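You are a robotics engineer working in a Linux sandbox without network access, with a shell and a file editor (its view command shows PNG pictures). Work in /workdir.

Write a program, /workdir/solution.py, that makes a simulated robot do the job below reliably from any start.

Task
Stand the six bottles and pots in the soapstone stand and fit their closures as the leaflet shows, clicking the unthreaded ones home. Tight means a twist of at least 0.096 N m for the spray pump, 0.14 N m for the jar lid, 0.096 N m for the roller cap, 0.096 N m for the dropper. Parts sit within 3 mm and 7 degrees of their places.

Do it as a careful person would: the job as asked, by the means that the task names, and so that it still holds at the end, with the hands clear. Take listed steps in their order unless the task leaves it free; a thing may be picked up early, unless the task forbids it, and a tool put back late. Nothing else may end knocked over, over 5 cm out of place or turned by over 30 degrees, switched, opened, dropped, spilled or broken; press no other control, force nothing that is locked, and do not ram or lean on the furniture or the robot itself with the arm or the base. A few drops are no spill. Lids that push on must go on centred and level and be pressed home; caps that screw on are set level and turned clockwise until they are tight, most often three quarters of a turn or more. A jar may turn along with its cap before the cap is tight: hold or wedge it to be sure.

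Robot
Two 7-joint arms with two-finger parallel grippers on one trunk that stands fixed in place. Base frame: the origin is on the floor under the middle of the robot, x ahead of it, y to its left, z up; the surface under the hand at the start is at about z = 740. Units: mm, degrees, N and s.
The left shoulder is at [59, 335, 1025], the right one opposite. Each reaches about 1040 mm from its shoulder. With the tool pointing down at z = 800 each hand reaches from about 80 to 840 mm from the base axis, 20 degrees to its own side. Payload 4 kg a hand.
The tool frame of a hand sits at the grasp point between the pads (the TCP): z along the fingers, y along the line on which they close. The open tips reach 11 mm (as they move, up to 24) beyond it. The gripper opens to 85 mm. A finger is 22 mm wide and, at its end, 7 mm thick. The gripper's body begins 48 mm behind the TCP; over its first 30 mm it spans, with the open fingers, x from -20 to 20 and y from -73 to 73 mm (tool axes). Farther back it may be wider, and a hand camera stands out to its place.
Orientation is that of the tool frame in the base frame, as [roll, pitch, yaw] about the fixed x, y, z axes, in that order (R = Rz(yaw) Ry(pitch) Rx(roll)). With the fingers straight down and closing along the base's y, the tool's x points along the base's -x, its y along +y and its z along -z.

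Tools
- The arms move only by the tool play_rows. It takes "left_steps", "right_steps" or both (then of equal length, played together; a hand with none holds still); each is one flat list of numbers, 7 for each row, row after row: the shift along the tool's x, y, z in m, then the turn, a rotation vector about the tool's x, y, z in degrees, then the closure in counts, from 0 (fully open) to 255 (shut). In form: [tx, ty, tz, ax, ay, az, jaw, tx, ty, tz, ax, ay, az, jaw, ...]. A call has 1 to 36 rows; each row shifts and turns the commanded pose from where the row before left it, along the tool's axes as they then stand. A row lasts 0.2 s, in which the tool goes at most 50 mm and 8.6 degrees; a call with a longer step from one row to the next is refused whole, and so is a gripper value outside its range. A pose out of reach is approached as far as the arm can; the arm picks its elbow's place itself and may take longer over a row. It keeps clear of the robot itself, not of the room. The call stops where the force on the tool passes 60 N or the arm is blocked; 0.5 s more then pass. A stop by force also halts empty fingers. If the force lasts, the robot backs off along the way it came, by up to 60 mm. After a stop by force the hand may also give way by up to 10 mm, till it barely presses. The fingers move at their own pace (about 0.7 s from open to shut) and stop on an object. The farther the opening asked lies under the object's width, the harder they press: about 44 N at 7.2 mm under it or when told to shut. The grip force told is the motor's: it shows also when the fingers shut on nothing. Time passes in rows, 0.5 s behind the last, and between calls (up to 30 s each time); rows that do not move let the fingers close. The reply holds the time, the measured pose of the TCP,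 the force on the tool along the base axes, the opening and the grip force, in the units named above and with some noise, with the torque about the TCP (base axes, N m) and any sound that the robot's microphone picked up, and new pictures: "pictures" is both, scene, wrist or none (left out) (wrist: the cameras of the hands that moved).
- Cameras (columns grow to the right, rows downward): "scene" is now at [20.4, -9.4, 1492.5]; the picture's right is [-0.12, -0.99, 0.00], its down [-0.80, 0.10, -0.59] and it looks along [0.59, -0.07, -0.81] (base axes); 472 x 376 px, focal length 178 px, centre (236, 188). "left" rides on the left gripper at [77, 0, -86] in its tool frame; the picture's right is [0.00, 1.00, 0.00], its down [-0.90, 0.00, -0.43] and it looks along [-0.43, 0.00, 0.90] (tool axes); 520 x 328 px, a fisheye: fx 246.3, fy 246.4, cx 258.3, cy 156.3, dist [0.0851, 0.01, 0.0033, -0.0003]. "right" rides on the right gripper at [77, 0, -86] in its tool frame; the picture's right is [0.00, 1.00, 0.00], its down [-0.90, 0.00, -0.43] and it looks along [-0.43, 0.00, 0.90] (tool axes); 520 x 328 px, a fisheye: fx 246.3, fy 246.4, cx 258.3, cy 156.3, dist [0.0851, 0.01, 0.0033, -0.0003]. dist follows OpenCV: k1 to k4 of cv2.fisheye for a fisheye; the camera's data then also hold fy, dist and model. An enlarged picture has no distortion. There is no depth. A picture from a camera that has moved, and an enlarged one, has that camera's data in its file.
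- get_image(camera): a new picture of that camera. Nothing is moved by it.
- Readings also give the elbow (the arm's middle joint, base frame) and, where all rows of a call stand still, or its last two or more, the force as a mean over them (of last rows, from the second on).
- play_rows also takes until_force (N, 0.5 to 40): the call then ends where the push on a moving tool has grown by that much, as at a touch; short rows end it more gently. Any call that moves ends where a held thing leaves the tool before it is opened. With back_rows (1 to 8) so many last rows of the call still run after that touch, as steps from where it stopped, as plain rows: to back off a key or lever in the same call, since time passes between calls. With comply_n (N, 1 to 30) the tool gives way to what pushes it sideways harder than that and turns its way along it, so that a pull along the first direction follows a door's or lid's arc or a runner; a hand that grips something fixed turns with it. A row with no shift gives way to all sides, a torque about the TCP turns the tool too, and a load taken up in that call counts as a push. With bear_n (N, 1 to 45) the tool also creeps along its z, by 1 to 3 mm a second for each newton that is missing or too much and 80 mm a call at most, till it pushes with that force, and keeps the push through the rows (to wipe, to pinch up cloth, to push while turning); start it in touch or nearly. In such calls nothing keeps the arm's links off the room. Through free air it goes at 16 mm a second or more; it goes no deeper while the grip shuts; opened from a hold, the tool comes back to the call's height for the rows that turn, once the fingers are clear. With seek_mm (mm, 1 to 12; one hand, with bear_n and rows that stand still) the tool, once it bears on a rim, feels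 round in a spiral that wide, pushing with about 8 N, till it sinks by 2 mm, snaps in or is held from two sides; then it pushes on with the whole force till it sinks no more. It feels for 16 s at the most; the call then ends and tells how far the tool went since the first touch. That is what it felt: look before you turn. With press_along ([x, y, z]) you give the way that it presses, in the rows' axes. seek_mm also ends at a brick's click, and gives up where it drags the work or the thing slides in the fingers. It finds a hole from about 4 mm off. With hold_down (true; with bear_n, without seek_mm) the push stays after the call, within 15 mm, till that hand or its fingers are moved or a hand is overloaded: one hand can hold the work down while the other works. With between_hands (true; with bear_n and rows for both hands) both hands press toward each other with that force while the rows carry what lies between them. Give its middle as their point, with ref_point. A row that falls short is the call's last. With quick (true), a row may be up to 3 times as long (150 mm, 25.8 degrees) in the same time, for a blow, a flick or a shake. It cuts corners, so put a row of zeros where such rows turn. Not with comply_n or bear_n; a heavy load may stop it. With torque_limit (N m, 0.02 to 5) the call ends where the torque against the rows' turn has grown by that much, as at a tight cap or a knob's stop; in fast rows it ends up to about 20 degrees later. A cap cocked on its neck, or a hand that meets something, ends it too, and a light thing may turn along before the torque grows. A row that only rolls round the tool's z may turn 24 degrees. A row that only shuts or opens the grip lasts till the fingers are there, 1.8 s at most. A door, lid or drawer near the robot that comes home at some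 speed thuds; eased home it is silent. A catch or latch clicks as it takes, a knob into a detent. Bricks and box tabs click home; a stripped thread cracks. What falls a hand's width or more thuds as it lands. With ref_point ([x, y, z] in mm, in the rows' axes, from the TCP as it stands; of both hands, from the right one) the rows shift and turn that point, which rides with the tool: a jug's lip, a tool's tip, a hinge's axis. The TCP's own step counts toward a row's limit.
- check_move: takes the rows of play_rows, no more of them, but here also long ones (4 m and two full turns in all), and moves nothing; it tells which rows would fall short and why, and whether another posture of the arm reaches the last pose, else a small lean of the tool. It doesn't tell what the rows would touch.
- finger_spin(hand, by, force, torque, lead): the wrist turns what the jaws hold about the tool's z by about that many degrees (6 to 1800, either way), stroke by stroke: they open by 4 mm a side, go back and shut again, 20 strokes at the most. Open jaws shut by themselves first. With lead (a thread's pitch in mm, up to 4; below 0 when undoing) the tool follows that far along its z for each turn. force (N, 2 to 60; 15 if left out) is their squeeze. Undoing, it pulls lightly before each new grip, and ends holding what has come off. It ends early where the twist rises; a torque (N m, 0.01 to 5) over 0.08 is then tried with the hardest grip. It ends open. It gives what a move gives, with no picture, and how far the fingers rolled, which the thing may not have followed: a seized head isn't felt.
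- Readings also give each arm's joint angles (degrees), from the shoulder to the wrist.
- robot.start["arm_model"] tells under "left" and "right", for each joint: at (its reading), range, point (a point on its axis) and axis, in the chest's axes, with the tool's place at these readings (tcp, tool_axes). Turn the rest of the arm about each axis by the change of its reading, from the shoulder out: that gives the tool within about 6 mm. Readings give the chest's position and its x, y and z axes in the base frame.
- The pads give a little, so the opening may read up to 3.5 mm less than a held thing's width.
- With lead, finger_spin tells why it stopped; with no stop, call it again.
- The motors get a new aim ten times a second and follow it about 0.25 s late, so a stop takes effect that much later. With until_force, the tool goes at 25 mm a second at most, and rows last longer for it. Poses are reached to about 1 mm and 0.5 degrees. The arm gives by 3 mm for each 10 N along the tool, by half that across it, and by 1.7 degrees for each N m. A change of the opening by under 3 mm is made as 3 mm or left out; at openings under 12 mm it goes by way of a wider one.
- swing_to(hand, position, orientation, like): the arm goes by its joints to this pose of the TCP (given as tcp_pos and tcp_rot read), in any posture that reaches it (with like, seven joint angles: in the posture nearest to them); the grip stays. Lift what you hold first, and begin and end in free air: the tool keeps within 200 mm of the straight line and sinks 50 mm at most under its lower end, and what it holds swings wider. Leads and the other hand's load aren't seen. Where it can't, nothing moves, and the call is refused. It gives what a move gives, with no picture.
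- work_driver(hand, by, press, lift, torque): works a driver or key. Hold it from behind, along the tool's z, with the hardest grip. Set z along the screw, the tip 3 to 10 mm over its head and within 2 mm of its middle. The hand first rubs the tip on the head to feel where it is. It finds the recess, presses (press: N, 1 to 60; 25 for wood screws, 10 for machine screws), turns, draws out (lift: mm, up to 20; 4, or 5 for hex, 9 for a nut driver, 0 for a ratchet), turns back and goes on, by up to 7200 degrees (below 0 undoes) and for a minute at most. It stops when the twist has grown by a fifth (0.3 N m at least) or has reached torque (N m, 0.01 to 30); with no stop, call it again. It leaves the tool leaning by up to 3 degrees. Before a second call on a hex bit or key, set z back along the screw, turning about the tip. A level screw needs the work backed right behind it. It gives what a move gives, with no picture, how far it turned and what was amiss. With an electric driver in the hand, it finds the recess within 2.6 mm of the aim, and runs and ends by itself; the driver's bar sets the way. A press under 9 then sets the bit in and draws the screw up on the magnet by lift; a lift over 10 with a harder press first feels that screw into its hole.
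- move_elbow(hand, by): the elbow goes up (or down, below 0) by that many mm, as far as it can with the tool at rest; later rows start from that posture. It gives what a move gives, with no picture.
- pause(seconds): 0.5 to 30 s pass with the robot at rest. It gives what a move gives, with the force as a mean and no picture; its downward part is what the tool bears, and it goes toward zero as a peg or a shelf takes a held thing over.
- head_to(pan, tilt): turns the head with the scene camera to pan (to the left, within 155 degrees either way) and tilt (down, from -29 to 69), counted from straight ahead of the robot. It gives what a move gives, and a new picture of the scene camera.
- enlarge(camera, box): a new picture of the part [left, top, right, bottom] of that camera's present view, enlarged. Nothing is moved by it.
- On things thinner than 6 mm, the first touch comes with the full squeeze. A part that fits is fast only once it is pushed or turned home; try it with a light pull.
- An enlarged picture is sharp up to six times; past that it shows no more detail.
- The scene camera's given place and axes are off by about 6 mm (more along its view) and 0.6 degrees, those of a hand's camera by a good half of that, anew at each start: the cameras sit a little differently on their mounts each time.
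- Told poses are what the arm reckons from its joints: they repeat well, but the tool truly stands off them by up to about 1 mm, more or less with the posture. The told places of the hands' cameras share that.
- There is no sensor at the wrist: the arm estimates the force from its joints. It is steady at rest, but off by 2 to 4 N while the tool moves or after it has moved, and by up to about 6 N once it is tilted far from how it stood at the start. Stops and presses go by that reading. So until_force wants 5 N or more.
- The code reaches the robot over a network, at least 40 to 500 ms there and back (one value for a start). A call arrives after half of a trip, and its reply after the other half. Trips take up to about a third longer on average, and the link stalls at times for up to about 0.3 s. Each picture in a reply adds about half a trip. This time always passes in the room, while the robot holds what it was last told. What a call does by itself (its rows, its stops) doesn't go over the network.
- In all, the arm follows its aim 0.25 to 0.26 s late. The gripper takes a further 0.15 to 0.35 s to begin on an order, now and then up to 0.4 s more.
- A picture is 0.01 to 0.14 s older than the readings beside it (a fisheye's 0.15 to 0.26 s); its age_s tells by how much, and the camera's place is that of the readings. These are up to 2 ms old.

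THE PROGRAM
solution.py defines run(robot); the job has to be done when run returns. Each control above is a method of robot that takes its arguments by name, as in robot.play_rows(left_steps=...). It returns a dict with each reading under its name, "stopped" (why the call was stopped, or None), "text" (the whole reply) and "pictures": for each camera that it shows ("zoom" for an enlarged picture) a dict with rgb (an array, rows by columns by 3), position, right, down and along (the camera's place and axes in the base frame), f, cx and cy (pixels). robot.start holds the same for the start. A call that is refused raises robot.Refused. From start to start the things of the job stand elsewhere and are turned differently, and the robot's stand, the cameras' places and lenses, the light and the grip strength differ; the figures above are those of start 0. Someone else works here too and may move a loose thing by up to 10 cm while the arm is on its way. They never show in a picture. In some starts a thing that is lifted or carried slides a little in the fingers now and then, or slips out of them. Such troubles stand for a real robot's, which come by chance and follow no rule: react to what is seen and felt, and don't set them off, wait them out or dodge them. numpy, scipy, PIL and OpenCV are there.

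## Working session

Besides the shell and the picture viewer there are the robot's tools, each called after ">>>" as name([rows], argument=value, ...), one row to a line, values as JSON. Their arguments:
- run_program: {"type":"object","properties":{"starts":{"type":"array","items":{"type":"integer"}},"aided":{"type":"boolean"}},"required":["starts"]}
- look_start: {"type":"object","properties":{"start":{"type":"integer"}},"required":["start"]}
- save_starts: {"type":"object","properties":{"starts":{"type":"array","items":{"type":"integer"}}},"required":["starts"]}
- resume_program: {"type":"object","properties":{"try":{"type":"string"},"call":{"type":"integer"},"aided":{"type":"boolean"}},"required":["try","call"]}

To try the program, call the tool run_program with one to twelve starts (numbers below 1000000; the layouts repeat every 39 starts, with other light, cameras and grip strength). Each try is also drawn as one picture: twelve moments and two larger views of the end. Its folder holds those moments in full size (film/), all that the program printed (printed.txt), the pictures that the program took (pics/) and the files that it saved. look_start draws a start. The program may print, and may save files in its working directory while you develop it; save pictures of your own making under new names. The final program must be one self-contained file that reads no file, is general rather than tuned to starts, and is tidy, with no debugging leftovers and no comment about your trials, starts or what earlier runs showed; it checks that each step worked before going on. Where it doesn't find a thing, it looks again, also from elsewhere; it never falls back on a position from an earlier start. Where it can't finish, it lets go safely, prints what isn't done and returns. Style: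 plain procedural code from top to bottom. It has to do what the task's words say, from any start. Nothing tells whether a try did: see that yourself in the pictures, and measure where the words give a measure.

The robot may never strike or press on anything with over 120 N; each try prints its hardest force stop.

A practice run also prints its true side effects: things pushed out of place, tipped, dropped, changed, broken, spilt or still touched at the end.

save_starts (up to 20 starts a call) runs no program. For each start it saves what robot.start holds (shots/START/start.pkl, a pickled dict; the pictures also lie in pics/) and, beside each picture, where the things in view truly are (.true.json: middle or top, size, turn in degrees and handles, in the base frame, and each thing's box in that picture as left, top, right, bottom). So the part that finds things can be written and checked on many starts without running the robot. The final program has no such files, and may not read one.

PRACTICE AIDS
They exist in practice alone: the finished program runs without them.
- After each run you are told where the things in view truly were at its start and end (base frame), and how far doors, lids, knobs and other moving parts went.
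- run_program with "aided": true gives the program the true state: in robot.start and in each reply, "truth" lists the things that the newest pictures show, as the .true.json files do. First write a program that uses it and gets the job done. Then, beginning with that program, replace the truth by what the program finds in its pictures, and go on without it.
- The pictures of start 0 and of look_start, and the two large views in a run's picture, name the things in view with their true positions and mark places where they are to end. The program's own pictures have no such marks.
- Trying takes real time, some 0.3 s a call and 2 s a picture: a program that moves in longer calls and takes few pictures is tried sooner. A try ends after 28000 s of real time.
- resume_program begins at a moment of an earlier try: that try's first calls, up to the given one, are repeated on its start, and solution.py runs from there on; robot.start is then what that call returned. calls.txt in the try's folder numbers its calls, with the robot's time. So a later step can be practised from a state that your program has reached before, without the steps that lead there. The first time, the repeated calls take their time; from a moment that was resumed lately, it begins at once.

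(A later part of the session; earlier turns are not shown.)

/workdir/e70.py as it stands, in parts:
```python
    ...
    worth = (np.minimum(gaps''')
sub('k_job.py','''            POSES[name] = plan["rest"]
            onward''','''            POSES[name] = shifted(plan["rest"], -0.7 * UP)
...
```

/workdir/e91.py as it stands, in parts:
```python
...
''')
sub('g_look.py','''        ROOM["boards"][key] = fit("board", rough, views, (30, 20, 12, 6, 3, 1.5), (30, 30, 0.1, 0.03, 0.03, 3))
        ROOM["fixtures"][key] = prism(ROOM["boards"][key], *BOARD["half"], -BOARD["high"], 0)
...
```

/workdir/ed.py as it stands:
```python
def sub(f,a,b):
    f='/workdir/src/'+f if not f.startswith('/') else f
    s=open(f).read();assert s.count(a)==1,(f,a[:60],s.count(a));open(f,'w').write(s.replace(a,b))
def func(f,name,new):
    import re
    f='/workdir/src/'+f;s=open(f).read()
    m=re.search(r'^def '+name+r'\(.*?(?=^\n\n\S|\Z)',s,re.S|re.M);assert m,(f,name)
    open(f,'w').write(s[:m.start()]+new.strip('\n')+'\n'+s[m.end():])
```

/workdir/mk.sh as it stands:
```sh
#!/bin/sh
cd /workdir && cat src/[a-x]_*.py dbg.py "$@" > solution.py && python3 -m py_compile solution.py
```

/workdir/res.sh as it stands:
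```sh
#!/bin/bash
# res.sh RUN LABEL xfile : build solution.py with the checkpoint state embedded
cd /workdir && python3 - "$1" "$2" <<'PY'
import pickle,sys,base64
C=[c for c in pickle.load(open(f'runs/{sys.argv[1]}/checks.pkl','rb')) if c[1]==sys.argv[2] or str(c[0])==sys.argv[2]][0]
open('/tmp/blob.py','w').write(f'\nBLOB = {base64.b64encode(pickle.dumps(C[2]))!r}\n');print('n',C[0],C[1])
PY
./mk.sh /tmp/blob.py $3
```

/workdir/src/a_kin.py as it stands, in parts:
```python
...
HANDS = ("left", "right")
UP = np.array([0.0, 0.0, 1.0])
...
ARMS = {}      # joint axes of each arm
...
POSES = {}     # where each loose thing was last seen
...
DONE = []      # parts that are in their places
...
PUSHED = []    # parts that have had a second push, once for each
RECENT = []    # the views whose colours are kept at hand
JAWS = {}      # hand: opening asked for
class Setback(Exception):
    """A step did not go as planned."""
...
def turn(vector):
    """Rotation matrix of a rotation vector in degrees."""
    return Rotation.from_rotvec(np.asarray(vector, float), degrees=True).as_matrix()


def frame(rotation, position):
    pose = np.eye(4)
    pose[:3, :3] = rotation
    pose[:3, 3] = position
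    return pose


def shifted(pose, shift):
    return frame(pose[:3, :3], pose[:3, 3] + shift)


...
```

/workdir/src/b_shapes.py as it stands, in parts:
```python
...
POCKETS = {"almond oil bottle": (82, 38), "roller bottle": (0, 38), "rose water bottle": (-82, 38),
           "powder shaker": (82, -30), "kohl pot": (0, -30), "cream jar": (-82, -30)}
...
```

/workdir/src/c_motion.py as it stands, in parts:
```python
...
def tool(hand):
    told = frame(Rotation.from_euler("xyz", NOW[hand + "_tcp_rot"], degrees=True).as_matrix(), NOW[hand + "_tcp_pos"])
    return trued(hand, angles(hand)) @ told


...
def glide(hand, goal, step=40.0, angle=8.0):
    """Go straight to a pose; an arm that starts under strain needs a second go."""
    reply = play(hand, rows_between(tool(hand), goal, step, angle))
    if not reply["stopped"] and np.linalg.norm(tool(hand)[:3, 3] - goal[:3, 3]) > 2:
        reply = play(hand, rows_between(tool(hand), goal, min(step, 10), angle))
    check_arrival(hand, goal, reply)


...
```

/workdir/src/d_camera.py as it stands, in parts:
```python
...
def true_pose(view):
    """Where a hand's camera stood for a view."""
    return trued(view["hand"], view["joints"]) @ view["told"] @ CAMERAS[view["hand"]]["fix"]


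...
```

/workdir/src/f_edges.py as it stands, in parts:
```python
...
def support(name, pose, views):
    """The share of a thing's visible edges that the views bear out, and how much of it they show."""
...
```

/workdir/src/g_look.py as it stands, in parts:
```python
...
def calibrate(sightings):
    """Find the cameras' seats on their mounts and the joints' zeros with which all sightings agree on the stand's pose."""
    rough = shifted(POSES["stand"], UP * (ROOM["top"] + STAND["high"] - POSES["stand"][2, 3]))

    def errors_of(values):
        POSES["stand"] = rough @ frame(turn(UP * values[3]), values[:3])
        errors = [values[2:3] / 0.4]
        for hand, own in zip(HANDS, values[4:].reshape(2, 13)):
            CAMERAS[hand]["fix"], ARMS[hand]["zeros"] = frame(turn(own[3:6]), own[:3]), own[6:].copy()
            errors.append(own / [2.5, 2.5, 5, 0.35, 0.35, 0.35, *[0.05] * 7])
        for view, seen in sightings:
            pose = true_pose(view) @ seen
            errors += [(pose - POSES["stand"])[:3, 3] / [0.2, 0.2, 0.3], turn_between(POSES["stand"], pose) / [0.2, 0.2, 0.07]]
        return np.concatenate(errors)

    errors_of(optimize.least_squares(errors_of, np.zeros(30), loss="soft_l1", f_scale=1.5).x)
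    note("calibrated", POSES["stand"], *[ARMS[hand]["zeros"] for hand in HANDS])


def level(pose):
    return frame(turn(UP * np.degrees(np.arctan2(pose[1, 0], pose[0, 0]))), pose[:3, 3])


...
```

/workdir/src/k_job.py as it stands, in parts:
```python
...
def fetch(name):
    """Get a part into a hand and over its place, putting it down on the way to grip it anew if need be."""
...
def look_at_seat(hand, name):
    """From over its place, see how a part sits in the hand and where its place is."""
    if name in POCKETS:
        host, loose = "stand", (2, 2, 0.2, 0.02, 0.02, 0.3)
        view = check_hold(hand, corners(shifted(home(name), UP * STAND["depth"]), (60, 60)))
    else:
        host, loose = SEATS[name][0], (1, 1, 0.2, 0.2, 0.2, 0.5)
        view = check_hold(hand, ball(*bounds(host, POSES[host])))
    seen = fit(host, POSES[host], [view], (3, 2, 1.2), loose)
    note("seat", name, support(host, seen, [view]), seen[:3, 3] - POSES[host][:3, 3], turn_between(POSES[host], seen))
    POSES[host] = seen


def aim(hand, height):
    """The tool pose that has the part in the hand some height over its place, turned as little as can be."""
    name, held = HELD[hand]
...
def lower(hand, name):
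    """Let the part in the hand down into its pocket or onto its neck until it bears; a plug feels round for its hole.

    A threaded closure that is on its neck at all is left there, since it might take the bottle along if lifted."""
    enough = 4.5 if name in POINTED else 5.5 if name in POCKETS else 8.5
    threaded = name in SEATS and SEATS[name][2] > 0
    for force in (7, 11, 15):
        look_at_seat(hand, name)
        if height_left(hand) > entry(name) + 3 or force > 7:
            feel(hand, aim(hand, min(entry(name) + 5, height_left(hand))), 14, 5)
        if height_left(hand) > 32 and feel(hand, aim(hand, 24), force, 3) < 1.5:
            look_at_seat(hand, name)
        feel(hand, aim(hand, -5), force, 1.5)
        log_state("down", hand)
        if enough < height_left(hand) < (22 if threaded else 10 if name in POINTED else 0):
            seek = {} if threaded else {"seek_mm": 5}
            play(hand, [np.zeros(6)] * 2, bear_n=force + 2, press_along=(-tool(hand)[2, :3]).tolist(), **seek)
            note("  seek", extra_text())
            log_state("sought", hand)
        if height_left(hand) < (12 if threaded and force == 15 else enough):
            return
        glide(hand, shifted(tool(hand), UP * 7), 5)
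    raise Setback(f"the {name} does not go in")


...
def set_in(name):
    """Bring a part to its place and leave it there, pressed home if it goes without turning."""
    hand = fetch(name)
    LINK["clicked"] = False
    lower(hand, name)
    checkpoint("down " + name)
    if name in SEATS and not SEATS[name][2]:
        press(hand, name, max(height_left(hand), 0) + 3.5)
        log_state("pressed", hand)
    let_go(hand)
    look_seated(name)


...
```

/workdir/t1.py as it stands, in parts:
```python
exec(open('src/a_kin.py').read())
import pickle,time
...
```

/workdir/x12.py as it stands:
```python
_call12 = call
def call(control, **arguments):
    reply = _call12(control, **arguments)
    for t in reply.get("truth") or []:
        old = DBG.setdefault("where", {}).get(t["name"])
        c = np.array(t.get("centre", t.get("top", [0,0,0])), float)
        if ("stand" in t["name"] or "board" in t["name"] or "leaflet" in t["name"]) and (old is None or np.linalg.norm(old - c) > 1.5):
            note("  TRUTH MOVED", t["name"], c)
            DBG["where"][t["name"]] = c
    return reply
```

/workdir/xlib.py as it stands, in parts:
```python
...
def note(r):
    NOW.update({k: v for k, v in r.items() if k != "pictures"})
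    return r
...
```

```bash
cd /workdir && cat > e110.py <<'EOF'
from ed import *
sub('a_kin.py','RECENT = []','DOUBTED = []   # parts whose place was not seen from over it at the first go\nRECENT = []')
sub('k_job.py','''    """From over its place, see how a part sits in the hand and where its place is."""''',
 '''    """From over its place, see how a part sits in the hand and where its place is; False if that seems to be gone."""''')
sub('k_job.py','''    POSES[host] = seen

''','''    POSES[host] = seen
    borne_out, shown = support(host, seen, [view])
    return shown < 0.1 or borne_out > (0.48 if name in POCKETS else 0.3)

''')
sub('k_job.py','''    for force in (7, 11, 15):
        look_at_seat(hand, name)
''','''    for force in (7, 11, 15):
''')
sub('k_job.py','''        glide(hand, shifted(tool(hand), UP * 7), 5)
''','''        glide(hand, shifted(tool(hand), UP * 7), 5)
        look_at_seat(hand, name)
''')
sub('k_job.py','''    hand = fetch(name)
''','''    hand = fetch(name)
    if not look_at_seat(hand, name) and name not in DOUBTED:
        DOUBTED.append(name)
        raise Setback(f"the place of the {name} is not where it was")
''')
sub('g_look.py','''    errors_of(optimize.least_squares(errors_of, np.zeros(30), loss="soft_l1", f_scale=1.5).x)
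    note("calibrated", POSES["stand"], *[ARMS[hand]["zeros"] for hand in HANDS])
''','''    errors_of(optimize.least_squares(errors_of, np.zeros(30), loss="soft_l1", f_scale=1.5).x)
    misses = [np.linalg.norm((true_pose(view) @ seen - POSES["stand"])[:2, 3]) for view, seen in sightings]
    note("calibrated", POSES["stand"], *[ARMS[hand]["zeros"] for hand in HANDS], len(misses), np.percentile(misses, [50, 80, 100]))
    if np.percentile(misses, 80) > 2.5:
        errors_of(np.zeros(30))
        raise Setback("the sightings of the stand disagree")
''')
EOF
python3 e110.py && cat > /tmp/x13.py <<'EOF'
_begin13 = begin
def begin(robot):
    _begin13(robot)
    POSES["almond oil bottle"] = frame(turn(UP * -106), [402.9, -137.6, 739.6])
    JAWS["right"] = 41
_due13 = is_due
def is_due(name):
    return len(DONE) < 1 and _due13(name)
EOF
cat x5.py x12.py /tmp/x13.py > /tmp/x14.py; ./res.sh 035_start1018 "begin almond oil bottle" /tmp/x14.py
```

```text
n 152 begin almond oil bottle
```

>>> resume_program(try="034_start1018", call=194)

```text
start 1018: the program ran to its end; ended at 531 s after 142 calls; force stops 0; side effects: none; picture: runs/041_start1018/film.png
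truly, at the start (base frame, mm): soapstone stand middle [580.0, -100.0, 751.0], turned -89.0 degrees; rose water bottle middle [816.0, 201.0, 758.0], turned 84.0 degrees; roller bottle middle [432.0, 318.0, 776.0], turned -19.0 degrees; almond oil bottle middle [599.0, -604.0, 756.0], turned -100.0 degrees; cream jar middle [603.0, 194.0, 767.0], turned 138.0 degrees; kohl pot middle [761.0, -408.0, 770.0], turned -91.0 degrees; powder shaker middle [438.0, -417.0, 771.0], turned 32.0 degrees; inner disc middle [685.0, 202.0, 757.0], turned -10.0 degrees; spray pump middle [765.0, 268.0, 762.0], turned -57.0 degrees; spray nozzle middle [591.0, 361.0, 747.0], turned -64.0 degrees; spray cap middle [707.0, -8.0, 753.0], turned 39.0 degrees; jar lid middle [650.0, 104.0, 762.0], turned -176.0 degrees; roller ball insert middle [435.0, 263.0, 748.0], turned -64.0 degrees; roller cap middle [420.0, 193.0, 752.0], turned 176.0 degrees; dropper middle [683.0, -468.0, 763.0], turned -63.0 degrees; sifter middle [539.0, -417.0, 757.0], turned -94.0 degrees
truly, at the end (base frame, mm): soapstone stand middle [525.0, -109.0, 751.0], turned -88.0 degrees; rose water bottle middle [816.0, 201.0, 758.0], turned 84.0 degrees; roller bottle middle [432.0, 318.0, 776.0], turned -19.0 degrees; almond oil bottle middle [566.0, -190.0, 784.0], turned -89.0 degrees; cream jar middle [603.0, 194.0, 767.0], turned 138.0 degrees; kohl pot middle [761.0, -408.0, 770.0], turned -91.0 degrees; powder shaker middle [438.0, -417.0, 771.0], turned 32.0 degrees; inner disc middle [685.0, 202.0, 757.0], turned -10.0 degrees; spray pump middle [765.0, 268.0, 762.0], turned -57.0 degrees; spray nozzle middle [591.0, 361.0, 747.0], turned -64.0 degrees; spray cap middle [707.0, -8.0, 753.0],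 turned 39.0 degrees; jar lid middle [650.0, 104.0, 762.0], turned -176.0 degrees; roller ball insert middle [435.0, 263.0, 748.0], turned -64.0 degrees; roller cap middle [420.0, 193.0, 752.0], turned 176.0 degrees; dropper middle [683.0, -468.0, 763.0], turned -63.0 degrees; sifter middle [539.0, -417.0, 757.0], turned -94.0 degrees
not done: ['roller bottle', 'rose water bottle', 'powder shaker', 'kohl pot', 'cream jar', 'spray pump', 'spray nozzle', 'spray cap', 'roller ball insert', 'roller cap', 'dropper', 'inner disc', 'jar lid', 'kohl stick', 'sifter', 'shaker cap'] 27 302
```

```bash
cd /workdir && cut -c1-190 runs/041_start1018/notes.txt
```

```text
0 321s v0 CHECKPOINT begin almond oil bottle
14 343s v4 inspect almond oil bottle 0.66 <[ 402.9 -137.4  739.6] t0.1> (0.66 0.66)
14 343s v4 label almond oil bottle [0.51 0.   0.   0.02]
14 343s v4 plan almond oil bottle r c0.7 w32 pl13 pick0 put0 tipz17 None
20 352s v5 last look almond oil bottle 0.58 [-0.5   0.29 -0.02] [-0.1   0.03  0.07]
21 355s v5 arrive [-0.1   0.04 -0.05] [-0.32 -0.15  0.01]
22 357s v5 grip almond oil bottle 32.00 32.00 18.10 (1.20 -0.30 -0.60)
25 359s v6 hold almond oil bottle 0.42 0.42 [-0.5  -0.04 -0.48] [ 0.12  0.01 -0.02] 32.00
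31 368s v7 hold almond oil bottle 0.36 0.36 [-0.39  0.3  -0.41] [ 0.24 -0.16 -0.02] 32.00
31 368s v7 seat almond oil bottle (0.15 0.16) [-1.78 -1.63  0.01] [-0.   -0.   -0.03]
31 368s v7 SETBACK almond oil bottle the place of the almond oil bottle is not where it was
31 368s v7 PRINT Setback: the place of the almond oil bottle is not where it was.
39 380s v8 hold almond oil bottle 0.42 0.42 [ 0.09  0.13 -0.09] [ 0.2   0.05 -0.02] 32.00
41 384s v8 put down 12.18 [-0.02 -0.17  0.19]
53 401s v11 stand 0.86 <[ 524.4 -108.4  763.3] t0.0> <[ 577.1 -101.9  763.3] t0.0>
102 459s v35 board (0.91 4.71) (0.91 4.71) [-0.04 -0.04 -0.09] [ 0.01  0.02 -0.01]
102 459s v35 CHECKPOINT begin almond oil bottle
114 480s v39 inspect almond oil bottle 0.62 <[ 402.5 -137.5  739.9] t0.1> (0.62 0.62)
114 480s v39 label almond oil bottle [0.   0.01 0.51 0.  ]
114 480s v39 plan almond oil bottle r c1.4 w32 pl13 pick10 put10 tipz30 None
118 488s v40 last look almond oil bottle 0.63 [-0.22  0.39 -0.07] [-0.05 -0.07 -0.11]
119 492s v40 arrive [-1.2   0.23 -0.44] [ 0.34  0.17 -0.03]
120 494s v40 grip almond oil bottle 32.00 32.00 17.50 (0.20 -1.00 -0.70)
123 496s v41 hold almond oil bottle 0.49 0.49 [-0.6   0.04 -0.07] [-0.06 -0.18  0.01] 32.00
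128 504s v42 hold almond oil bottle 0.35 0.35 [-0.7   0.04 -0.27] [-0.1  -0.01 -0.  ] 32.00
128 504s v42 seat almond oil bottle (0.85 0.13) [-0.2  -0.24 -0.01] [ 0.    0.   -0.01]
130 510s v42 down [ 0.34 -0.56 -0.2 ] [ 0.5  0.3 -0.8] 32.00 False
130 510s v42 CHECKPOINT down almond oil bottle
141 524s v45 seated almond oil bottle 0.59 (0.76 -0.63 0.31) -0.82
141 524s v45 label almond oil bottle [0.57 0.01 0.03  nan]
142 531s v45 PRINT Not done: roller bottle, rose water bottle, powder shaker, kohl pot, cream jar, spray pump, spray nozzle, spray cap, roller ball insert, roller cap, dropper, inner disc, j
```

```bash
cd /workdir && cat > e111.py <<'EOF'
from ed import *
sub('k_job.py','''    return shown < 0.1 or borne_out > (0.48 if name in POCKETS else 0.3)
''','''    telling, enough = (0.04, 0.48) if name in POCKETS else (0.1, 0.3)
    return shown < telling or borne_out > enough
''')
EOF
python3 e111.py && ./mk.sh x5.py && cat t117.py
```

```text
import re,sys,glob
for d in sorted(glob.glob(f'runs/{sys.argv[1]}_*')):
    cur=None;S={}
    for l in open(d+'/notes.txt'):
        m=re.search(r'CHECKPOINT begin (.*)',l)
        if m: cur=m.group(1);S.setdefault(cur,{'c':0,'s':None,'n':0,'sp':0})['n']+=1
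        if cur and 'heard' in l and ('click' in l or 'snap' in l): S[cur]['c']+=1
        elif cur and 'heard' in l: S[cur].setdefault('h',[]).append(l.split('heard')[1].strip()[:40])
        m=re.search(r'seated .*? (\S+) \((\S+) (\S+) (\S+)\)',l)
        if m: S[cur]['s']=tuple(float(x) for x in m.groups())
        m=re.search(r'screwed .*? (\S+) (\d)$',l)
        if m: S[cur]['sp']=(round(float(m.group(1))),int(m.group(2)))
    print(d[9:],'clicks',''.join(str(S[k]['c']) for k in ['spray nozzle','spray cap','roller ball insert','inner disc','kohl stick','sifter','shaker cap']),
      'turn',[S[k]['sp'][0] for k in ['spray pump','roller cap','dropper','jar lid']],'kohl',S['kohl stick']['s'][1:],'cap',S['shaker cap']['s'][1:],'worst',[max(v['s'][i] for v in S.values() if v['s']) for i in (1,2,3)],[(k,v['h']) for k,v in S.items() if 'h' in v])
```

>>> run_program(starts=[1029,1030,1031,1032,1033,1034,1035,1036,1037,1038,1039,1040])

```text
start 1029: the program ran to its end; ended at 2469 s after 1428 calls; force stops 0; side effects: none; picture: runs/042_start1029/film.png
truly, at the start (base frame, mm): soapstone stand middle [522.0, -101.0, 751.0], turned 162.0 degrees; rose water bottle middle [676.0, 305.0, 793.0], turned -33.0 degrees; roller bottle middle [441.0, 229.0, 776.0], turned -22.0 degrees; almond oil bottle middle [575.0, -479.0, 784.0], turned -26.0 degrees; cream jar middle [639.0, 190.0, 767.0], turned 1.0 degrees; kohl pot middle [645.0, -432.0, 770.0], turned 174.0 degrees; powder shaker middle [510.0, -540.0, 781.0], turned 79.0 degrees; inner disc middle [766.0, 286.0, 755.0], turned -64.0 degrees; spray pump middle [571.0, 218.0, 762.0], turned 104.0 degrees; spray nozzle middle [674.0, 255.0, 757.0], turned -53.0 degrees; spray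 cap middle [727.0, -45.0, 753.0], turned 100.0 degrees; jar lid middle [739.0, -170.0, 752.0], turned 116.0 degrees; roller ball insert middle [516.0, 355.0, 748.0], turned 72.0 degrees; roller cap middle [474.0, 275.0, 762.0], turned -180.0 degrees; dropper middle [565.0, -397.0, 763.0], turned -114.0 degrees; sifter middle [456.0, -455.0, 753.0], turned -99.0 degrees
truly, at the end (base frame, mm): soapstone stand middle [522.0, -101.0, 751.0], turned 162.0 degrees; rose water bottle middle [589.0, -162.0, 793.0], turned 161.0 degrees; roller bottle middle [510.0, -137.0, 786.0], turned 161.0 degrees; almond oil bottle middle [432.0, -110.0, 784.0], turned 162.0 degrees; cream jar middle [610.0, -97.0, 767.0], turned 74.0 degrees; kohl pot middle [532.0, -71.0, 770.0], turned 162.0 degrees; powder shaker middle [454.0, -46.0, 781.0], turned 162.0 degrees; inner disc middle [610.0, -97.0, 787.0], turned -30.0 degrees; spray pump middle [589.0, -162.0, 808.0], turned 161.0 degrees; spray nozzle middle [589.0, -162.0, 855.0], turned -133.0 degrees; spray cap middle [589.0, -162.0, 853.0], turned 111.0 degrees; jar lid middle [610.0, -97.0, 787.0], turned -50.0 degrees; roller ball insert middle [510.0, -137.0, 826.0], turned -107.0 degrees; roller cap middle [510.0, -137.0, 826.0], turned 87.0 degrees; dropper middle [432.0, -110.0, 804.0], turned 92.0 degrees; sifter middle [454.0, -46.0, 813.0], turned 61.0 degrees
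not done: [] 260 413

start 1030: the program ran to its end; ended at 2691 s after 1446 calls; force stops 0; side effects: none; picture: runs/042_start1030/film.png
truly, at the start (base frame, mm): soapstone stand middle [513.0, -128.0, 751.0], turned -15.0 degrees; rose water bottle middle [672.0, 145.0, 793.0], turned 109.0 degrees; roller bottle middle [442.0, 190.0, 776.0], turned -95.0 degrees; almond oil bottle middle [804.0, -586.0, 756.0], turned -94.0 degrees; cream jar middle [708.0, 261.0, 767.0], turned 156.0 degrees; kohl pot middle [659.0, -422.0, 770.0], turned 21.0 degrees; powder shaker middle [484.0, -520.0, 781.0], turned -40.0 degrees; spray pump middle [573.0, 367.0, 753.0], turned 103.0 degrees; spray nozzle middle [747.0, 342.0, 747.0], turned 179.0 degrees; spray cap middle [607.0, 65.0, 763.0], turned -174.0 degrees; jar lid middle [727.0, -21.0, 752.0], turned 84.0 degrees; roller ball insert middle [514.0, 340.0, 749.0], turned 145.0 degrees; roller cap middle [546.0, 138.0, 762.0], turned 164.0 degrees; dropper middle [686.0, -472.0, 762.0], turned 120.0 degrees; sifter middle [424.0, -445.0, 747.0], turned -39.0 degrees; shaker cap middle [425.0, -361.0, 751.0], turned 168.0 degrees
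truly, at the end (base frame, mm): soapstone stand middle [513.0, -128.0, 751.0], turned -15.0 degrees; rose water bottle middle [444.0, -71.0, 793.0], turned -14.0 degrees; roller bottle middle [523.0, -92.0, 786.0], turned -16.0 degrees; almond oil bottle middle [602.0, -113.0, 784.0], turned -15.0 degrees; cream jar middle [426.0, -137.0, 767.0], turned 77.0 degrees; kohl pot middle [505.0, -158.0, 770.0], turned -15.0 degrees; powder shaker middle [584.0, -178.0, 781.0], turned -15.0 degrees; spray pump middle [444.0, -71.0, 808.0], turned 162.0 degrees; spray nozzle middle [444.0, -71.0, 855.0], turned 120.0 degrees; spray cap middle [444.0, -71.0, 853.0], turned 142.0 degrees; jar lid middle [426.0, -137.0, 787.0], turned 28.0 degrees; roller ball insert middle [523.0, -92.0, 826.0], turned 108.0 degrees; roller cap middle [523.0, -92.0, 826.0], turned 126.0 degrees; dropper middle [602.0, -113.0, 804.0], turned -140.0 degrees; shaker cap middle [584.0, -178.0, 814.0], turned 166.0 degrees; kohl stopper middle [505.0, -158.0, 789.0], turned -94.0 degrees
not done: [] 216 446

start 1031: the program ran to its end; ended at 2525 s after 1358 calls; force stops 0; side effects: none; picture: runs/042_start1031/film.png
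truly, at the start (base frame, mm): soapstone stand middle [579.0, -102.0, 751.0], turned -88.0 degrees; rose water bottle middle [743.0, 292.0, 793.0], turned -15.0 degrees; roller bottle middle [439.0, 270.0, 776.0], turned -14.0 degrees; almond oil bottle middle [565.0, -447.0, 784.0], turned 114.0 degrees; cream jar middle [769.0, 206.0, 765.0], turned -18.0 degrees; kohl pot middle [632.0, -413.0, 770.0], turned 46.0 degrees; powder shaker middle [415.0, -438.0, 771.0], turned -118.0 degrees; inner disc middle [681.0, 321.0, 757.0], turned 17.0 degrees; spray pump middle [753.0, 140.0, 762.0], turned -16.0 degrees; spray nozzle middle [648.0, 224.0, 757.0], turned 92.0 degrees; spray cap middle [693.0, -196.0, 753.0], turned -175.0 degrees; jar lid middle [705.0, -98.0, 752.0], turned -108.0 degrees; roller ball insert middle [508.0, 341.0, 748.0], turned 147.0 degrees; roller cap middle [500.0, 89.0, 762.0], turned 90.0 degrees; dropper middle [649.0, -467.0, 762.0], turned -35.0 degrees; sifter middle [535.0, -556.0, 754.0], turned 105.0 degrees
truly, at the end (base frame, mm): soapstone stand middle [579.0, -102.0, 751.0], turned -88.0 degrees; rose water bottle middle [614.0, -19.0, 793.0], turned -89.0 degrees; roller bottle middle [616.0, -101.0, 786.0], turned -90.0 degrees; almond oil bottle middle [618.0, -184.0, 784.0], turned -87.0 degrees; cream jar middle [546.0, -22.0, 767.0], turned -86.0 degrees; kohl pot middle [548.0, -104.0, 770.0], turned -88.0 degrees; powder shaker middle [551.0, -186.0, 781.0], turned -88.0 degrees; inner disc middle [546.0, -21.0, 787.0], turned -40.0 degrees; spray pump middle [614.0, -19.0, 808.0], turned 77.0 degrees; spray nozzle middle [614.0, -19.0, 855.0], turned 20.0 degrees; spray cap middle [614.0, -19.0, 853.0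], turned 158.0 degrees; jar lid middle [546.0, -22.0, 787.0], turned -164.0 degrees; roller ball insert middle [616.0, -101.0, 826.0], turned -166.0 degrees; roller cap middle [616.0, -101.0, 826.0], turned 179.0 degrees; dropper middle [618.0, -184.0, 804.0], turned -139.0 degrees; shaker cap middle [551.0, -186.0, 814.0], turned 15.0 degrees
not done: [] 247 490

start 1032: the program ran to its end; ended at 3485 s after 2093 calls; force stops 0; side effects: none; picture: runs/042_start1032/film.png
truly, at the start (base frame, mm): soapstone stand middle [626.0, -108.0, 751.0], turned -90.0 degrees; rose water bottle middle [671.0, 385.0, 758.0], turned -171.0 degrees; roller bottle middle [475.0, 105.0, 753.0], turned 95.0 degrees; almond oil bottle middle [685.0, -450.0, 784.0], turned 165.0 degrees; cream jar middle [674.0, 251.0, 767.0], turned 86.0 degrees; kohl pot middle [691.0, -359.0, 770.0], turned -33.0 degrees; powder shaker middle [570.0, -462.0, 781.0], turned -18.0 degrees; inner disc middle [684.0, 177.0, 757.0], turned -13.0 degrees; spray pump middle [732.0, 120.0, 762.0], turned -68.0 degrees; spray nozzle middle [603.0, 306.0, 757.0], turned 166.0 degrees; spray cap middle [738.0, 34.0, 753.0], turned 156.0 degrees; jar lid middle [761.0, -36.0, 752.0], turned -12.0 degrees; roller ball insert middle [445.0, 182.0, 748.0], turned -77.0 degrees; roller cap middle [580.0, 127.0, 762.0], turned 116.0 degrees; dropper middle [760.0, -554.0, 763.0], turned 145.0 degrees; sifter middle [483.0, -478.0, 747.0], turned 28.0 degrees
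truly, at the end (base frame, mm): soapstone stand middle [626.0, -108.0, 751.0], turned -90.0 degrees; rose water bottle middle [663.0, -26.0, 793.0], turned -88.0 degrees; roller bottle middle [663.0, -108.0, 786.0], turned -90.0 degrees; almond oil bottle middle [663.0, -190.0, 784.0], turned -89.0 degrees; cream jar middle [594.0, -27.0, 767.0], turned 92.0 degrees; kohl pot middle [595.0, -108.0, 770.0], turned -89.0 degrees; powder shaker middle [594.0, -190.0, 781.0], turned -90.0 degrees; inner disc middle [595.0, -27.0, 787.0], turned -39.0 degrees; spray pump middle [663.0, -26.0, 808.0], turned 81.0 degrees; spray nozzle middle [663.0, -26.0, 855.0], turned 121.0 degrees; spray cap middle [663.0, -26.0, 853.0], turned 171.0 degrees; jar lid middle [594.0, -27.0, 787.0], turned -88.0 degrees; roller ball insert middle [663.0, -108.0, 826.0], turned 179.0 degrees; roller cap middle [663.0, -108.0, 826.0], turned -134.0 degrees; dropper middle [663.0, -190.0, 804.0], turned -81.0 degrees; sifter middle [594.0, -190.0, 813.0], turned 163.0 degrees
not done: [] 1018 393

start 1033: the program ran to its end; ended at 3238 s after 1606 calls; force stops 0; side effects: none; picture: runs/042_start1033/film.png
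truly, at the start (base frame, mm): soapstone stand middle [671.0, -120.0, 751.0], turned -103.0 degrees; rose water bottle middle [690.0, 306.0, 793.0], turned -67.0 degrees; roller bottle middle [487.0, 298.0, 786.0], turned 54.0 degrees; almond oil bottle middle [754.0, -450.0, 784.0], turned -107.0 degrees; cream jar middle [597.0, 246.0, 767.0], turned 179.0 degrees; kohl pot middle [646.0, -433.0, 770.0], turned -16.0 degrees; powder shaker middle [547.0, -370.0, 781.0], turned 132.0 degrees; inner disc middle [768.0, 188.0, 754.0], turned -77.0 degrees; spray pump middle [580.0, 322.0, 762.0], turned 39.0 degrees; spray nozzle middle [710.0, 182.0, 757.0], turned 32.0 degrees; spray cap middle [706.0, 35.0, 753.0], turned 0.0 degrees; jar lid middle [613.0, 100.0, 762.0], turned -90.0 degrees; roller ball insert middle [539.0, 160.0, 758.0], turned 92.0 degrees; roller cap middle [417.0, 202.0, 752.0], turned -152.0 degrees; dropper middle [662.0, -493.0, 762.0], turned -137.0 degrees; sifter middle [419.0, -418.0, 747.0], turned 135.0 degrees
truly, at the end (base frame, mm): soapstone stand middle [672.0, -120.0, 751.0], turned -103.0 degrees; rose water bottle middle [726.0, -48.0, 793.0], turned -102.0 degrees; roller bottle middle [708.0, -128.0, 786.0], turned -102.0 degrees; almond oil bottle middle [689.0, -208.0, 784.0], turned -101.0 degrees; cream jar middle [660.0, -33.0, 767.0], turned 170.0 degrees; kohl pot middle [641.0, -113.0, 770.0], turned -103.0 degrees; powder shaker middle [624.0, -193.0, 781.0], turned -103.0 degrees; inner disc middle [660.0, -33.0, 787.0], turned -123.0 degrees; spray pump middle [726.0, -48.0, 808.0], turned 138.0 degrees; spray nozzle middle [726.0, -48.0, 855.0], turned 15.0 degrees; spray cap middle [726.0, -48.0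, 853.0], turned -168.0 degrees; jar lid middle [660.0, -33.0, 787.0], turned -175.0 degrees; roller ball insert middle [708.0, -128.0, 826.0], turned 174.0 degrees; roller cap middle [708.0, -128.0, 826.0], turned -87.0 degrees; dropper middle [689.0, -208.0, 804.0], turned -126.0 degrees; sifter middle [624.0, -193.0, 813.0], turned -164.0 degrees
not done: [] 217 353

start 1034: the program ran to its end; ended at 2357 s after 1295 calls; force stops 0; side effects: none; picture: runs/042_start1034/film.png
truly, at the start (base frame, mm): soapstone stand middle [669.0, -109.0, 751.0], turned -3.0 degrees; rose water bottle middle [692.0, 329.0, 793.0], turned -77.0 degrees; roller bottle middle [481.0, 270.0, 776.0], turned 109.0 degrees; almond oil bottle middle [710.0, -421.0, 784.0], turned 148.0 degrees; cream jar middle [708.0, 163.0, 767.0], turned 74.0 degrees; kohl pot middle [765.0, -320.0, 770.0], turned 65.0 degrees; powder shaker middle [596.0, -268.0, 781.0], turned 36.0 degrees; inner disc middle [677.0, 265.0, 757.0], turned 6.0 degrees; spray pump middle [610.0, 264.0, 762.0], turned -144.0 degrees; spray nozzle middle [827.0, 194.0, 747.0], turned 90.0 degrees; spray cap middle [784.0, 141.0, 763.0], turned -122.0 degrees; jar lid middle [762.0, 61.0, 752.0], turned -162.0 degrees; roller ball insert middle [489.0, 194.0, 748.0], turned -51.0 degrees; roller cap middle [527.0, 399.0, 755.0], turned 92.0 degrees; dropper middle [614.0, -356.0, 762.0], turned -36.0 degrees; sifter middle [481.0, -448.0, 747.0], turned 110.0 degrees
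truly, at the end (base frame, mm): soapstone stand middle [669.0, -109.0, 751.0], turned -3.0 degrees; rose water bottle middle [590.0, -67.0, 793.0], turned -2.0 degrees; roller bottle middle [671.0, -71.0, 786.0], turned -4.0 degrees; almond oil bottle middle [754.0, -77.0, 784.0], turned -3.0 degrees; cream jar middle [586.0, -135.0, 767.0], turned -1.0 degrees; kohl pot middle [668.0, -139.0, 770.0], turned -3.0 degrees; powder shaker middle [749.0, -144.0, 781.0], turned -2.0 degrees; inner disc middle [586.0, -135.0, 787.0], turned -24.0 degrees; spray pump middle [590.0, -67.0, 808.0], turned 118.0 degrees; spray nozzle middle [590.0, -67.0, 855.0], turned -180.0 degrees; spray cap middle [590.0, -67.0, 853.0], turned -155.0 degrees; jar lid middle [586.0, -135.0, 787.0], turned 109.0 degrees; roller ball insert middle [671.0, -71.0, 826.0], turned -67.0 degrees; roller cap middle [671.0, -71.0, 826.0], turned 75.0 degrees; dropper middle [754.0, -77.0, 804.0], turned -88.0 degrees; sifter middle [749.0, -144.0, 813.0], turned 152.0 degrees
not done: [] 181 397

start 1035: the program ran to its end; ended at 2844 s after 1345 calls; force stops 0; side effects: none; picture: runs/042_start1035/film.png
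truly, at the start (base frame, mm): soapstone stand middle [586.0, -80.0, 751.0], turned -149.0 degrees; rose water bottle middle [716.0, 234.0, 793.0], turned 11.0 degrees; roller bottle middle [518.0, 361.0, 786.0], turned -128.0 degrees; almond oil bottle middle [638.0, -482.0, 784.0], turned 175.0 degrees; cream jar middle [787.0, 208.0, 767.0], turned -44.0 degrees; kohl pot middle [724.0, -338.0, 770.0], turned -84.0 degrees; powder shaker middle [531.0, -400.0, 781.0], turned 43.0 degrees; inner disc middle [614.0, 261.0, 757.0], turned 53.0 degrees; spray pump middle [729.0, 292.0, 762.0], turned 101.0 degrees; spray nozzle middle [808.0, 364.0, 757.0], turned -132.0 degrees; spray cap middle [779.0, -23.0, 753.0], turned -54.0 degrees; jar lid middle [736.0, 127.0, 762.0], turned -2.0 degrees; roller ball insert middle [474.0, 316.0, 748.0], turned 145.0 degrees; roller cap middle [471.0, 244.0, 752.0], turned 85.0 degrees; dropper middle [679.0, -396.0, 763.0], turned -79.0 degrees; sifter middle [464.0, -408.0, 747.0], turned -4.0 degrees
truly, at the end (base frame, mm): soapstone stand middle [586.0, -80.0, 751.0], turned -149.0 degrees; rose water bottle middle [676.0, -69.0, 793.0], turned -148.0 degrees; roller bottle middle [605.0, -112.0, 786.0], turned -148.0 degrees; almond oil bottle middle [535.0, -154.0, 784.0], turned -148.0 degrees; cream jar middle [640.0, -11.0, 767.0], turned -147.0 degrees; kohl pot middle [570.0, -53.0, 770.0], turned -149.0 degrees; powder shaker middle [500.0, -96.0, 781.0], turned -149.0 degrees; inner disc middle [640.0, -10.0, 787.0], turned -4.0 degrees; spray pump middle [676.0, -69.0, 808.0], turned 102.0 degrees; spray nozzle middle [676.0, -69.0, 855.0], turned -148.0 degrees; spray cap middle [676.0, -69.0, 853.0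], turned -8.0 degrees; jar lid middle [640.0, -11.0, 787.0], turned -43.0 degrees; roller ball insert middle [605.0, -112.0, 826.0], turned -51.0 degrees; roller cap middle [605.0, -112.0, 826.0], turned 33.0 degrees; dropper middle [535.0, -154.0, 804.0], turned 175.0 degrees; sifter middle [500.0, -96.0, 813.0], turned 12.0 degrees
not done: [] 235 426

start 1036: the program ran to its end; ended at 3183 s after 1800 calls; force stops 0; side effects: none; picture: runs/042_start1036/film.png
truly, at the start (base frame, mm): soapstone stand middle [514.0, -68.0, 751.0], turned 6.0 degrees; rose water bottle middle [758.0, 238.0, 793.0], turned 88.0 degrees; roller bottle middle [476.0, 113.0, 786.0], turned 101.0 degrees; almond oil bottle middle [769.0, -603.0, 756.0], turned 137.0 degrees; cream jar middle [606.0, 117.0, 767.0], turned -133.0 degrees; kohl pot middle [581.0, -396.0, 770.0], turned -29.0 degrees; powder shaker middle [470.0, -505.0, 781.0], turned 87.0 degrees; inner disc middle [590.0, 192.0, 757.0], turned 165.0 degrees; spray pump middle [650.0, 250.0, 762.0], turned 1.0 degrees; spray nozzle middle [696.0, 308.0, 757.0], turned -56.0 degrees; spray cap middle [686.0, -161.0, 753.0], turned 151.0 degrees; jar lid middle [712.0, -61.0, 752.0], turned 55.0 degrees; roller ball insert middle [450.0, 219.0, 748.0], turned 33.0 degrees; roller cap middle [434.0, 307.0, 755.0], turned -179.0 degrees; dropper middle [731.0, -441.0, 762.0], turned -111.0 degrees; sifter middle [459.0, -448.0, 755.0], turned -177.0 degrees
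truly, at the end (base frame, mm): soapstone stand middle [514.0, -68.0, 751.0], turned 6.0 degrees; rose water bottle middle [429.0, -40.0, 793.0], turned 7.0 degrees; roller bottle middle [510.0, -31.0, 786.0], turned 4.0 degrees; almond oil bottle middle [592.0, -23.0, 784.0], turned 7.0 degrees; cream jar middle [436.0, -107.0, 767.0], turned -82.0 degrees; kohl pot middle [517.0, -99.0, 770.0], turned 6.0 degrees; powder shaker middle [599.0, -90.0, 781.0], turned 6.0 degrees; inner disc middle [436.0, -108.0, 787.0], turned 81.0 degrees; spray pump middle [429.0, -40.0, 808.0], turned 38.0 degrees; spray nozzle middle [429.0, -40.0, 855.0], turned -139.0 degrees; spray cap middle [429.0, -40.0, 853.0], turned -163.0 degrees; jar lid middle [436.0, -107.0, 787.0], turned 4.0 degrees; roller ball insert middle [510.0, -31.0, 826.0], turned -135.0 degrees; roller cap middle [510.0, -31.0, 826.0], turned 75.0 degrees; dropper middle [592.0, -23.0, 804.0], turned -88.0 degrees; sifter middle [599.0, -90.0, 813.0], turned 106.0 degrees
not done: [] 495 395

start 1037: the program ran to its end; ended at 2534 s after 1380 calls; force stops 0; side effects: none; picture: runs/042_start1037/film.png
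truly, at the start (base frame, mm): soapstone stand middle [577.0, -13.0, 751.0], turned 124.0 degrees; rose water bottle middle [772.0, 274.0, 793.0], turned 119.0 degrees; roller bottle middle [595.0, 256.0, 786.0], turned -31.0 degrees; almond oil bottle middle [672.0, -440.0, 784.0], turned -62.0 degrees; cream jar middle [660.0, 434.0, 765.0], turned 50.0 degrees; kohl pot middle [627.0, -313.0, 770.0], turned -140.0 degrees; powder shaker middle [481.0, -314.0, 771.0], turned -126.0 degrees; inner disc middle [712.0, 354.0, 757.0], turned -23.0 degrees; spray pump middle [814.0, 383.0, 762.0], turned 46.0 degrees; spray nozzle middle [640.0, 362.0, 757.0], turned -123.0 degrees; spray cap middle [716.0, 200.0, 763.0], turned -115.0 degrees; jar lid middle [748.0, 116.0, 752.0], turned -104.0 degrees; roller ball insert middle [498.0, 395.0, 748.0], turned 142.0 degrees; roller cap middle [482.0, 225.0, 752.0], turned 156.0 degrees; dropper middle [712.0, -372.0, 762.0], turned -85.0 degrees; sifter middle [528.0, -394.0, 757.0], turned 3.0 degrees
truly, at the end (base frame, mm): soapstone stand middle [577.0, -13.0, 751.0], turned 124.0 degrees; rose water bottle middle [593.0, -102.0, 793.0], turned 124.0 degrees; roller bottle middle [546.0, -33.0, 786.0], turned 123.0 degrees; almond oil bottle middle [501.0, 35.0, 784.0], turned 125.0 degrees; cream jar middle [648.0, -64.0, 767.0], turned 35.0 degrees; kohl pot middle [602.0, 4.0, 770.0], turned 124.0 degrees; powder shaker middle [557.0, 73.0, 781.0], turned 124.0 degrees; inner disc middle [649.0, -64.0, 787.0], turned -111.0 degrees; spray pump middle [593.0, -102.0, 808.0], turned 65.0 degrees; spray nozzle middle [593.0, -102.0, 855.0], turned -103.0 degrees; spray cap middle [593.0, -102.0, 853.0],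 turned -140.0 degrees; jar lid middle [648.0, -64.0, 787.0], turned 155.0 degrees; roller ball insert middle [546.0, -33.0, 826.0], turned 113.0 degrees; roller cap middle [546.0, -33.0, 826.0], turned 64.0 degrees; dropper middle [501.0, 35.0, 804.0], turned -118.0 degrees; sifter middle [557.0, 73.0, 813.0], turned -5.0 degrees
not done: [] 248 386

start 1038: the program ran to its end; ended at 2968 s after 1737 calls; force stops 0; side effects: none; picture: runs/042_start1038/film.png
truly, at the start (base frame, mm): soapstone stand middle [572.0, -2.0, 751.0], turned 171.0 degrees; rose water bottle middle [618.0, 210.0, 793.0], turned 151.0 degrees; roller bottle middle [407.0, 380.0, 753.0], turned 108.0 degrees; almond oil bottle middle [555.0, -236.0, 784.0], turned 43.0 degrees; cream jar middle [555.0, 277.0, 767.0], turned 92.0 degrees; kohl pot middle [705.0, -235.0, 770.0], turned 74.0 degrees; powder shaker middle [471.0, -396.0, 781.0], turned -53.0 degrees; inner disc middle [728.0, 252.0, 757.0], turned 78.0 degrees; spray pump middle [675.0, 312.0, 762.0], turned 135.0 degrees; spray nozzle middle [670.0, 415.0, 757.0], turned 68.0 degrees; spray cap middle [563.0, 165.0, 763.0], turned 70.0 degrees; jar lid middle [702.0, 128.0, 757.0], turned 178.0 degrees; roller ball insert middle [441.0, 267.0, 748.0], turned 140.0 degrees; roller cap middle [520.0, 405.0, 762.0], turned -103.0 degrees; dropper middle [647.0, -421.0, 763.0], turned -139.0 degrees; sifter middle [487.0, -464.0, 751.0], turned 62.0 degrees
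truly, at the end (base frame, mm): soapstone stand middle [572.0, -2.0, 751.0], turned 171.0 degrees; rose water bottle middle [647.0, -52.0, 793.0], turned 171.0 degrees; roller bottle middle [566.0, -38.0, 786.0], turned 170.0 degrees; almond oil bottle middle [485.0, -26.0, 784.0], turned 173.0 degrees; cream jar middle [658.0, 16.0, 767.0], turned 82.0 degrees; kohl pot middle [577.0, 28.0, 770.0], turned 171.0 degrees; powder shaker middle [496.0, 42.0, 781.0], turned 171.0 degrees; inner disc middle [659.0, 16.0, 787.0], turned 50.0 degrees; spray pump middle [647.0, -52.0, 808.0], turned 82.0 degrees; spray nozzle middle [647.0, -52.0, 855.0], turned -14.0 degrees; spray cap middle [647.0, -52.0, 853.0], turned 107.0 degrees; jar lid middle [658.0, 16.0, 787.0], turned 82.0 degrees; roller ball insert middle [566.0, -38.0, 826.0], turned 60.0 degrees; roller cap middle [566.0, -38.0, 826.0], turned -100.0 degrees; dropper middle [485.0, -26.0, 804.0], turned -61.0 degrees; shaker cap middle [496.0, 42.0, 814.0], turned -64.0 degrees
not done: [] 383 392

start 1039: the program ran to its end; ended at 3364 s after 1695 calls; force stops 0; side effects: none; picture: runs/042_start1039/film.png
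truly, at the start (base frame, mm): soapstone stand middle [622.0, -105.0, 751.0], turned 93.0 degrees; rose water bottle middle [821.0, 276.0, 758.0], turned 11.0 degrees; roller bottle middle [436.0, 312.0, 776.0], turned 100.0 degrees; almond oil bottle middle [808.0, -532.0, 756.0], turned 173.0 degrees; cream jar middle [718.0, 338.0, 764.0], turned 49.0 degrees; kohl pot middle [578.0, -338.0, 770.0], turned 104.0 degrees; powder shaker middle [482.0, -522.0, 781.0], turned -164.0 degrees; inner disc middle [747.0, 156.0, 757.0], turned 149.0 degrees; spray pump middle [693.0, 227.0, 762.0], turned 85.0 degrees; spray nozzle middle [608.0, 315.0, 757.0], turned 132.0 degrees; spray cap middle [744.0, -24.0, 753.0], turned 88.0 degrees; jar lid middle [594.0, 108.0, 762.0], turned -154.0 degrees; roller ball insert middle [440.0, 177.0, 748.0], turned -163.0 degrees; roller cap middle [503.0, 287.0, 762.0], turned -136.0 degrees; dropper middle [610.0, -585.0, 753.0], turned -135.0 degrees; sifter middle [550.0, -426.0, 757.0], turned 138.0 degrees
truly, at the end (base frame, mm): soapstone stand middle [622.0, -105.0, 751.0], turned 93.0 degrees; rose water bottle middle [589.0, -189.0, 793.0], turned 93.0 degrees; roller bottle middle [585.0, -106.0, 786.0], turned 93.0 degrees; almond oil bottle middle [581.0, -24.0, 784.0], turned 92.0 degrees; cream jar middle [657.0, -185.0, 767.0], turned 5.0 degrees; kohl pot middle [653.0, -103.0, 770.0], turned 93.0 degrees; powder shaker middle [649.0, -21.0, 781.0], turned 93.0 degrees; inner disc middle [656.0, -184.0, 787.0], turned -158.0 degrees; spray pump middle [589.0, -189.0, 808.0], turned 153.0 degrees; spray nozzle middle [589.0, -189.0, 855.0], turned 29.0 degrees; spray cap middle [589.0, -189.0, 853.0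], turned 46.0 degrees; jar lid middle [657.0, -185.0, 787.0], turned 44.0 degrees; roller ball insert middle [585.0, -106.0, 826.0], turned 31.0 degrees; roller cap middle [585.0, -106.0, 826.0], turned -132.0 degrees; dropper middle [581.0, -24.0, 804.0], turned 147.0 degrees; sifter middle [649.0, -21.0, 813.0], turned 140.0 degrees
not done: [] 446 369

start 1040: the program ran to its end; ended at 3747 s after 1901 calls; force stops 0; side effects: none; picture: runs/042_start1040/film.png
truly, at the start (base frame, mm): soapstone stand middle [549.0, -91.0, 751.0], turned 89.0 degrees; rose water bottle middle [756.0, 301.0, 793.0], turned 44.0 degrees; roller bottle middle [526.0, 253.0, 786.0], turned 8.0 degrees; almond oil bottle middle [670.0, -511.0, 784.0], turned -82.0 degrees; cream jar middle [601.0, 265.0, 767.0], turned -151.0 degrees; kohl pot middle [684.0, -373.0, 770.0], turned -153.0 degrees; powder shaker middle [439.0, -433.0, 775.0], turned 13.0 degrees; inner disc middle [598.0, 176.0, 757.0], turned 146.0 degrees; spray pump middle [566.0, 389.0, 753.0], turned -92.0 degrees; spray nozzle middle [678.0, 141.0, 757.0], turned -164.0 degrees; spray cap middle [590.0, 107.0, 763.0], turned -101.0 degrees; jar lid middle [691.0, -23.0, 752.0], turned 23.0 degrees; roller ball insert middle [427.0, 146.0, 748.0], turned 57.0 degrees; roller cap middle [483.0, 173.0, 762.0], turned -48.0 degrees; dropper middle [574.0, -403.0, 762.0], turned -106.0 degrees; sifter middle [428.0, -535.0, 747.0], turned 78.0 degrees
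truly, at the end (base frame, mm): soapstone stand middle [549.0, -91.0, 751.0], turned 89.0 degrees; rose water bottle middle [511.0, -172.0, 793.0], turned 89.0 degrees; roller bottle middle [513.0, -90.0, 786.0], turned 88.0 degrees; almond oil bottle middle [515.0, -8.0, 784.0], turned 89.0 degrees; cream jar middle [578.0, -174.0, 767.0], turned -178.0 degrees; kohl pot middle [580.0, -91.0, 770.0], turned 89.0 degrees; powder shaker middle [583.0, -10.0, 781.0], turned 89.0 degrees; inner disc middle [579.0, -174.0, 787.0], turned 78.0 degrees; spray pump middle [511.0, -172.0, 808.0], turned -1.0 degrees; spray nozzle middle [511.0, -172.0, 855.0], turned 90.0 degrees; spray cap middle [511.0, -172.0, 853.0], turned -147.0 degrees; jar lid middle [578.0, -174.0, 787.0], turned -96.0 degrees; roller ball insert middle [513.0, -90.0, 826.0], turned 69.0 degrees; roller cap middle [513.0, -90.0, 826.0], turned 45.0 degrees; dropper middle [515.0, -8.0, 804.0], turned -69.0 degrees; shaker cap middle [583.0, -10.0, 814.0], turned -84.0 degrees
not done: [] 425 434
```

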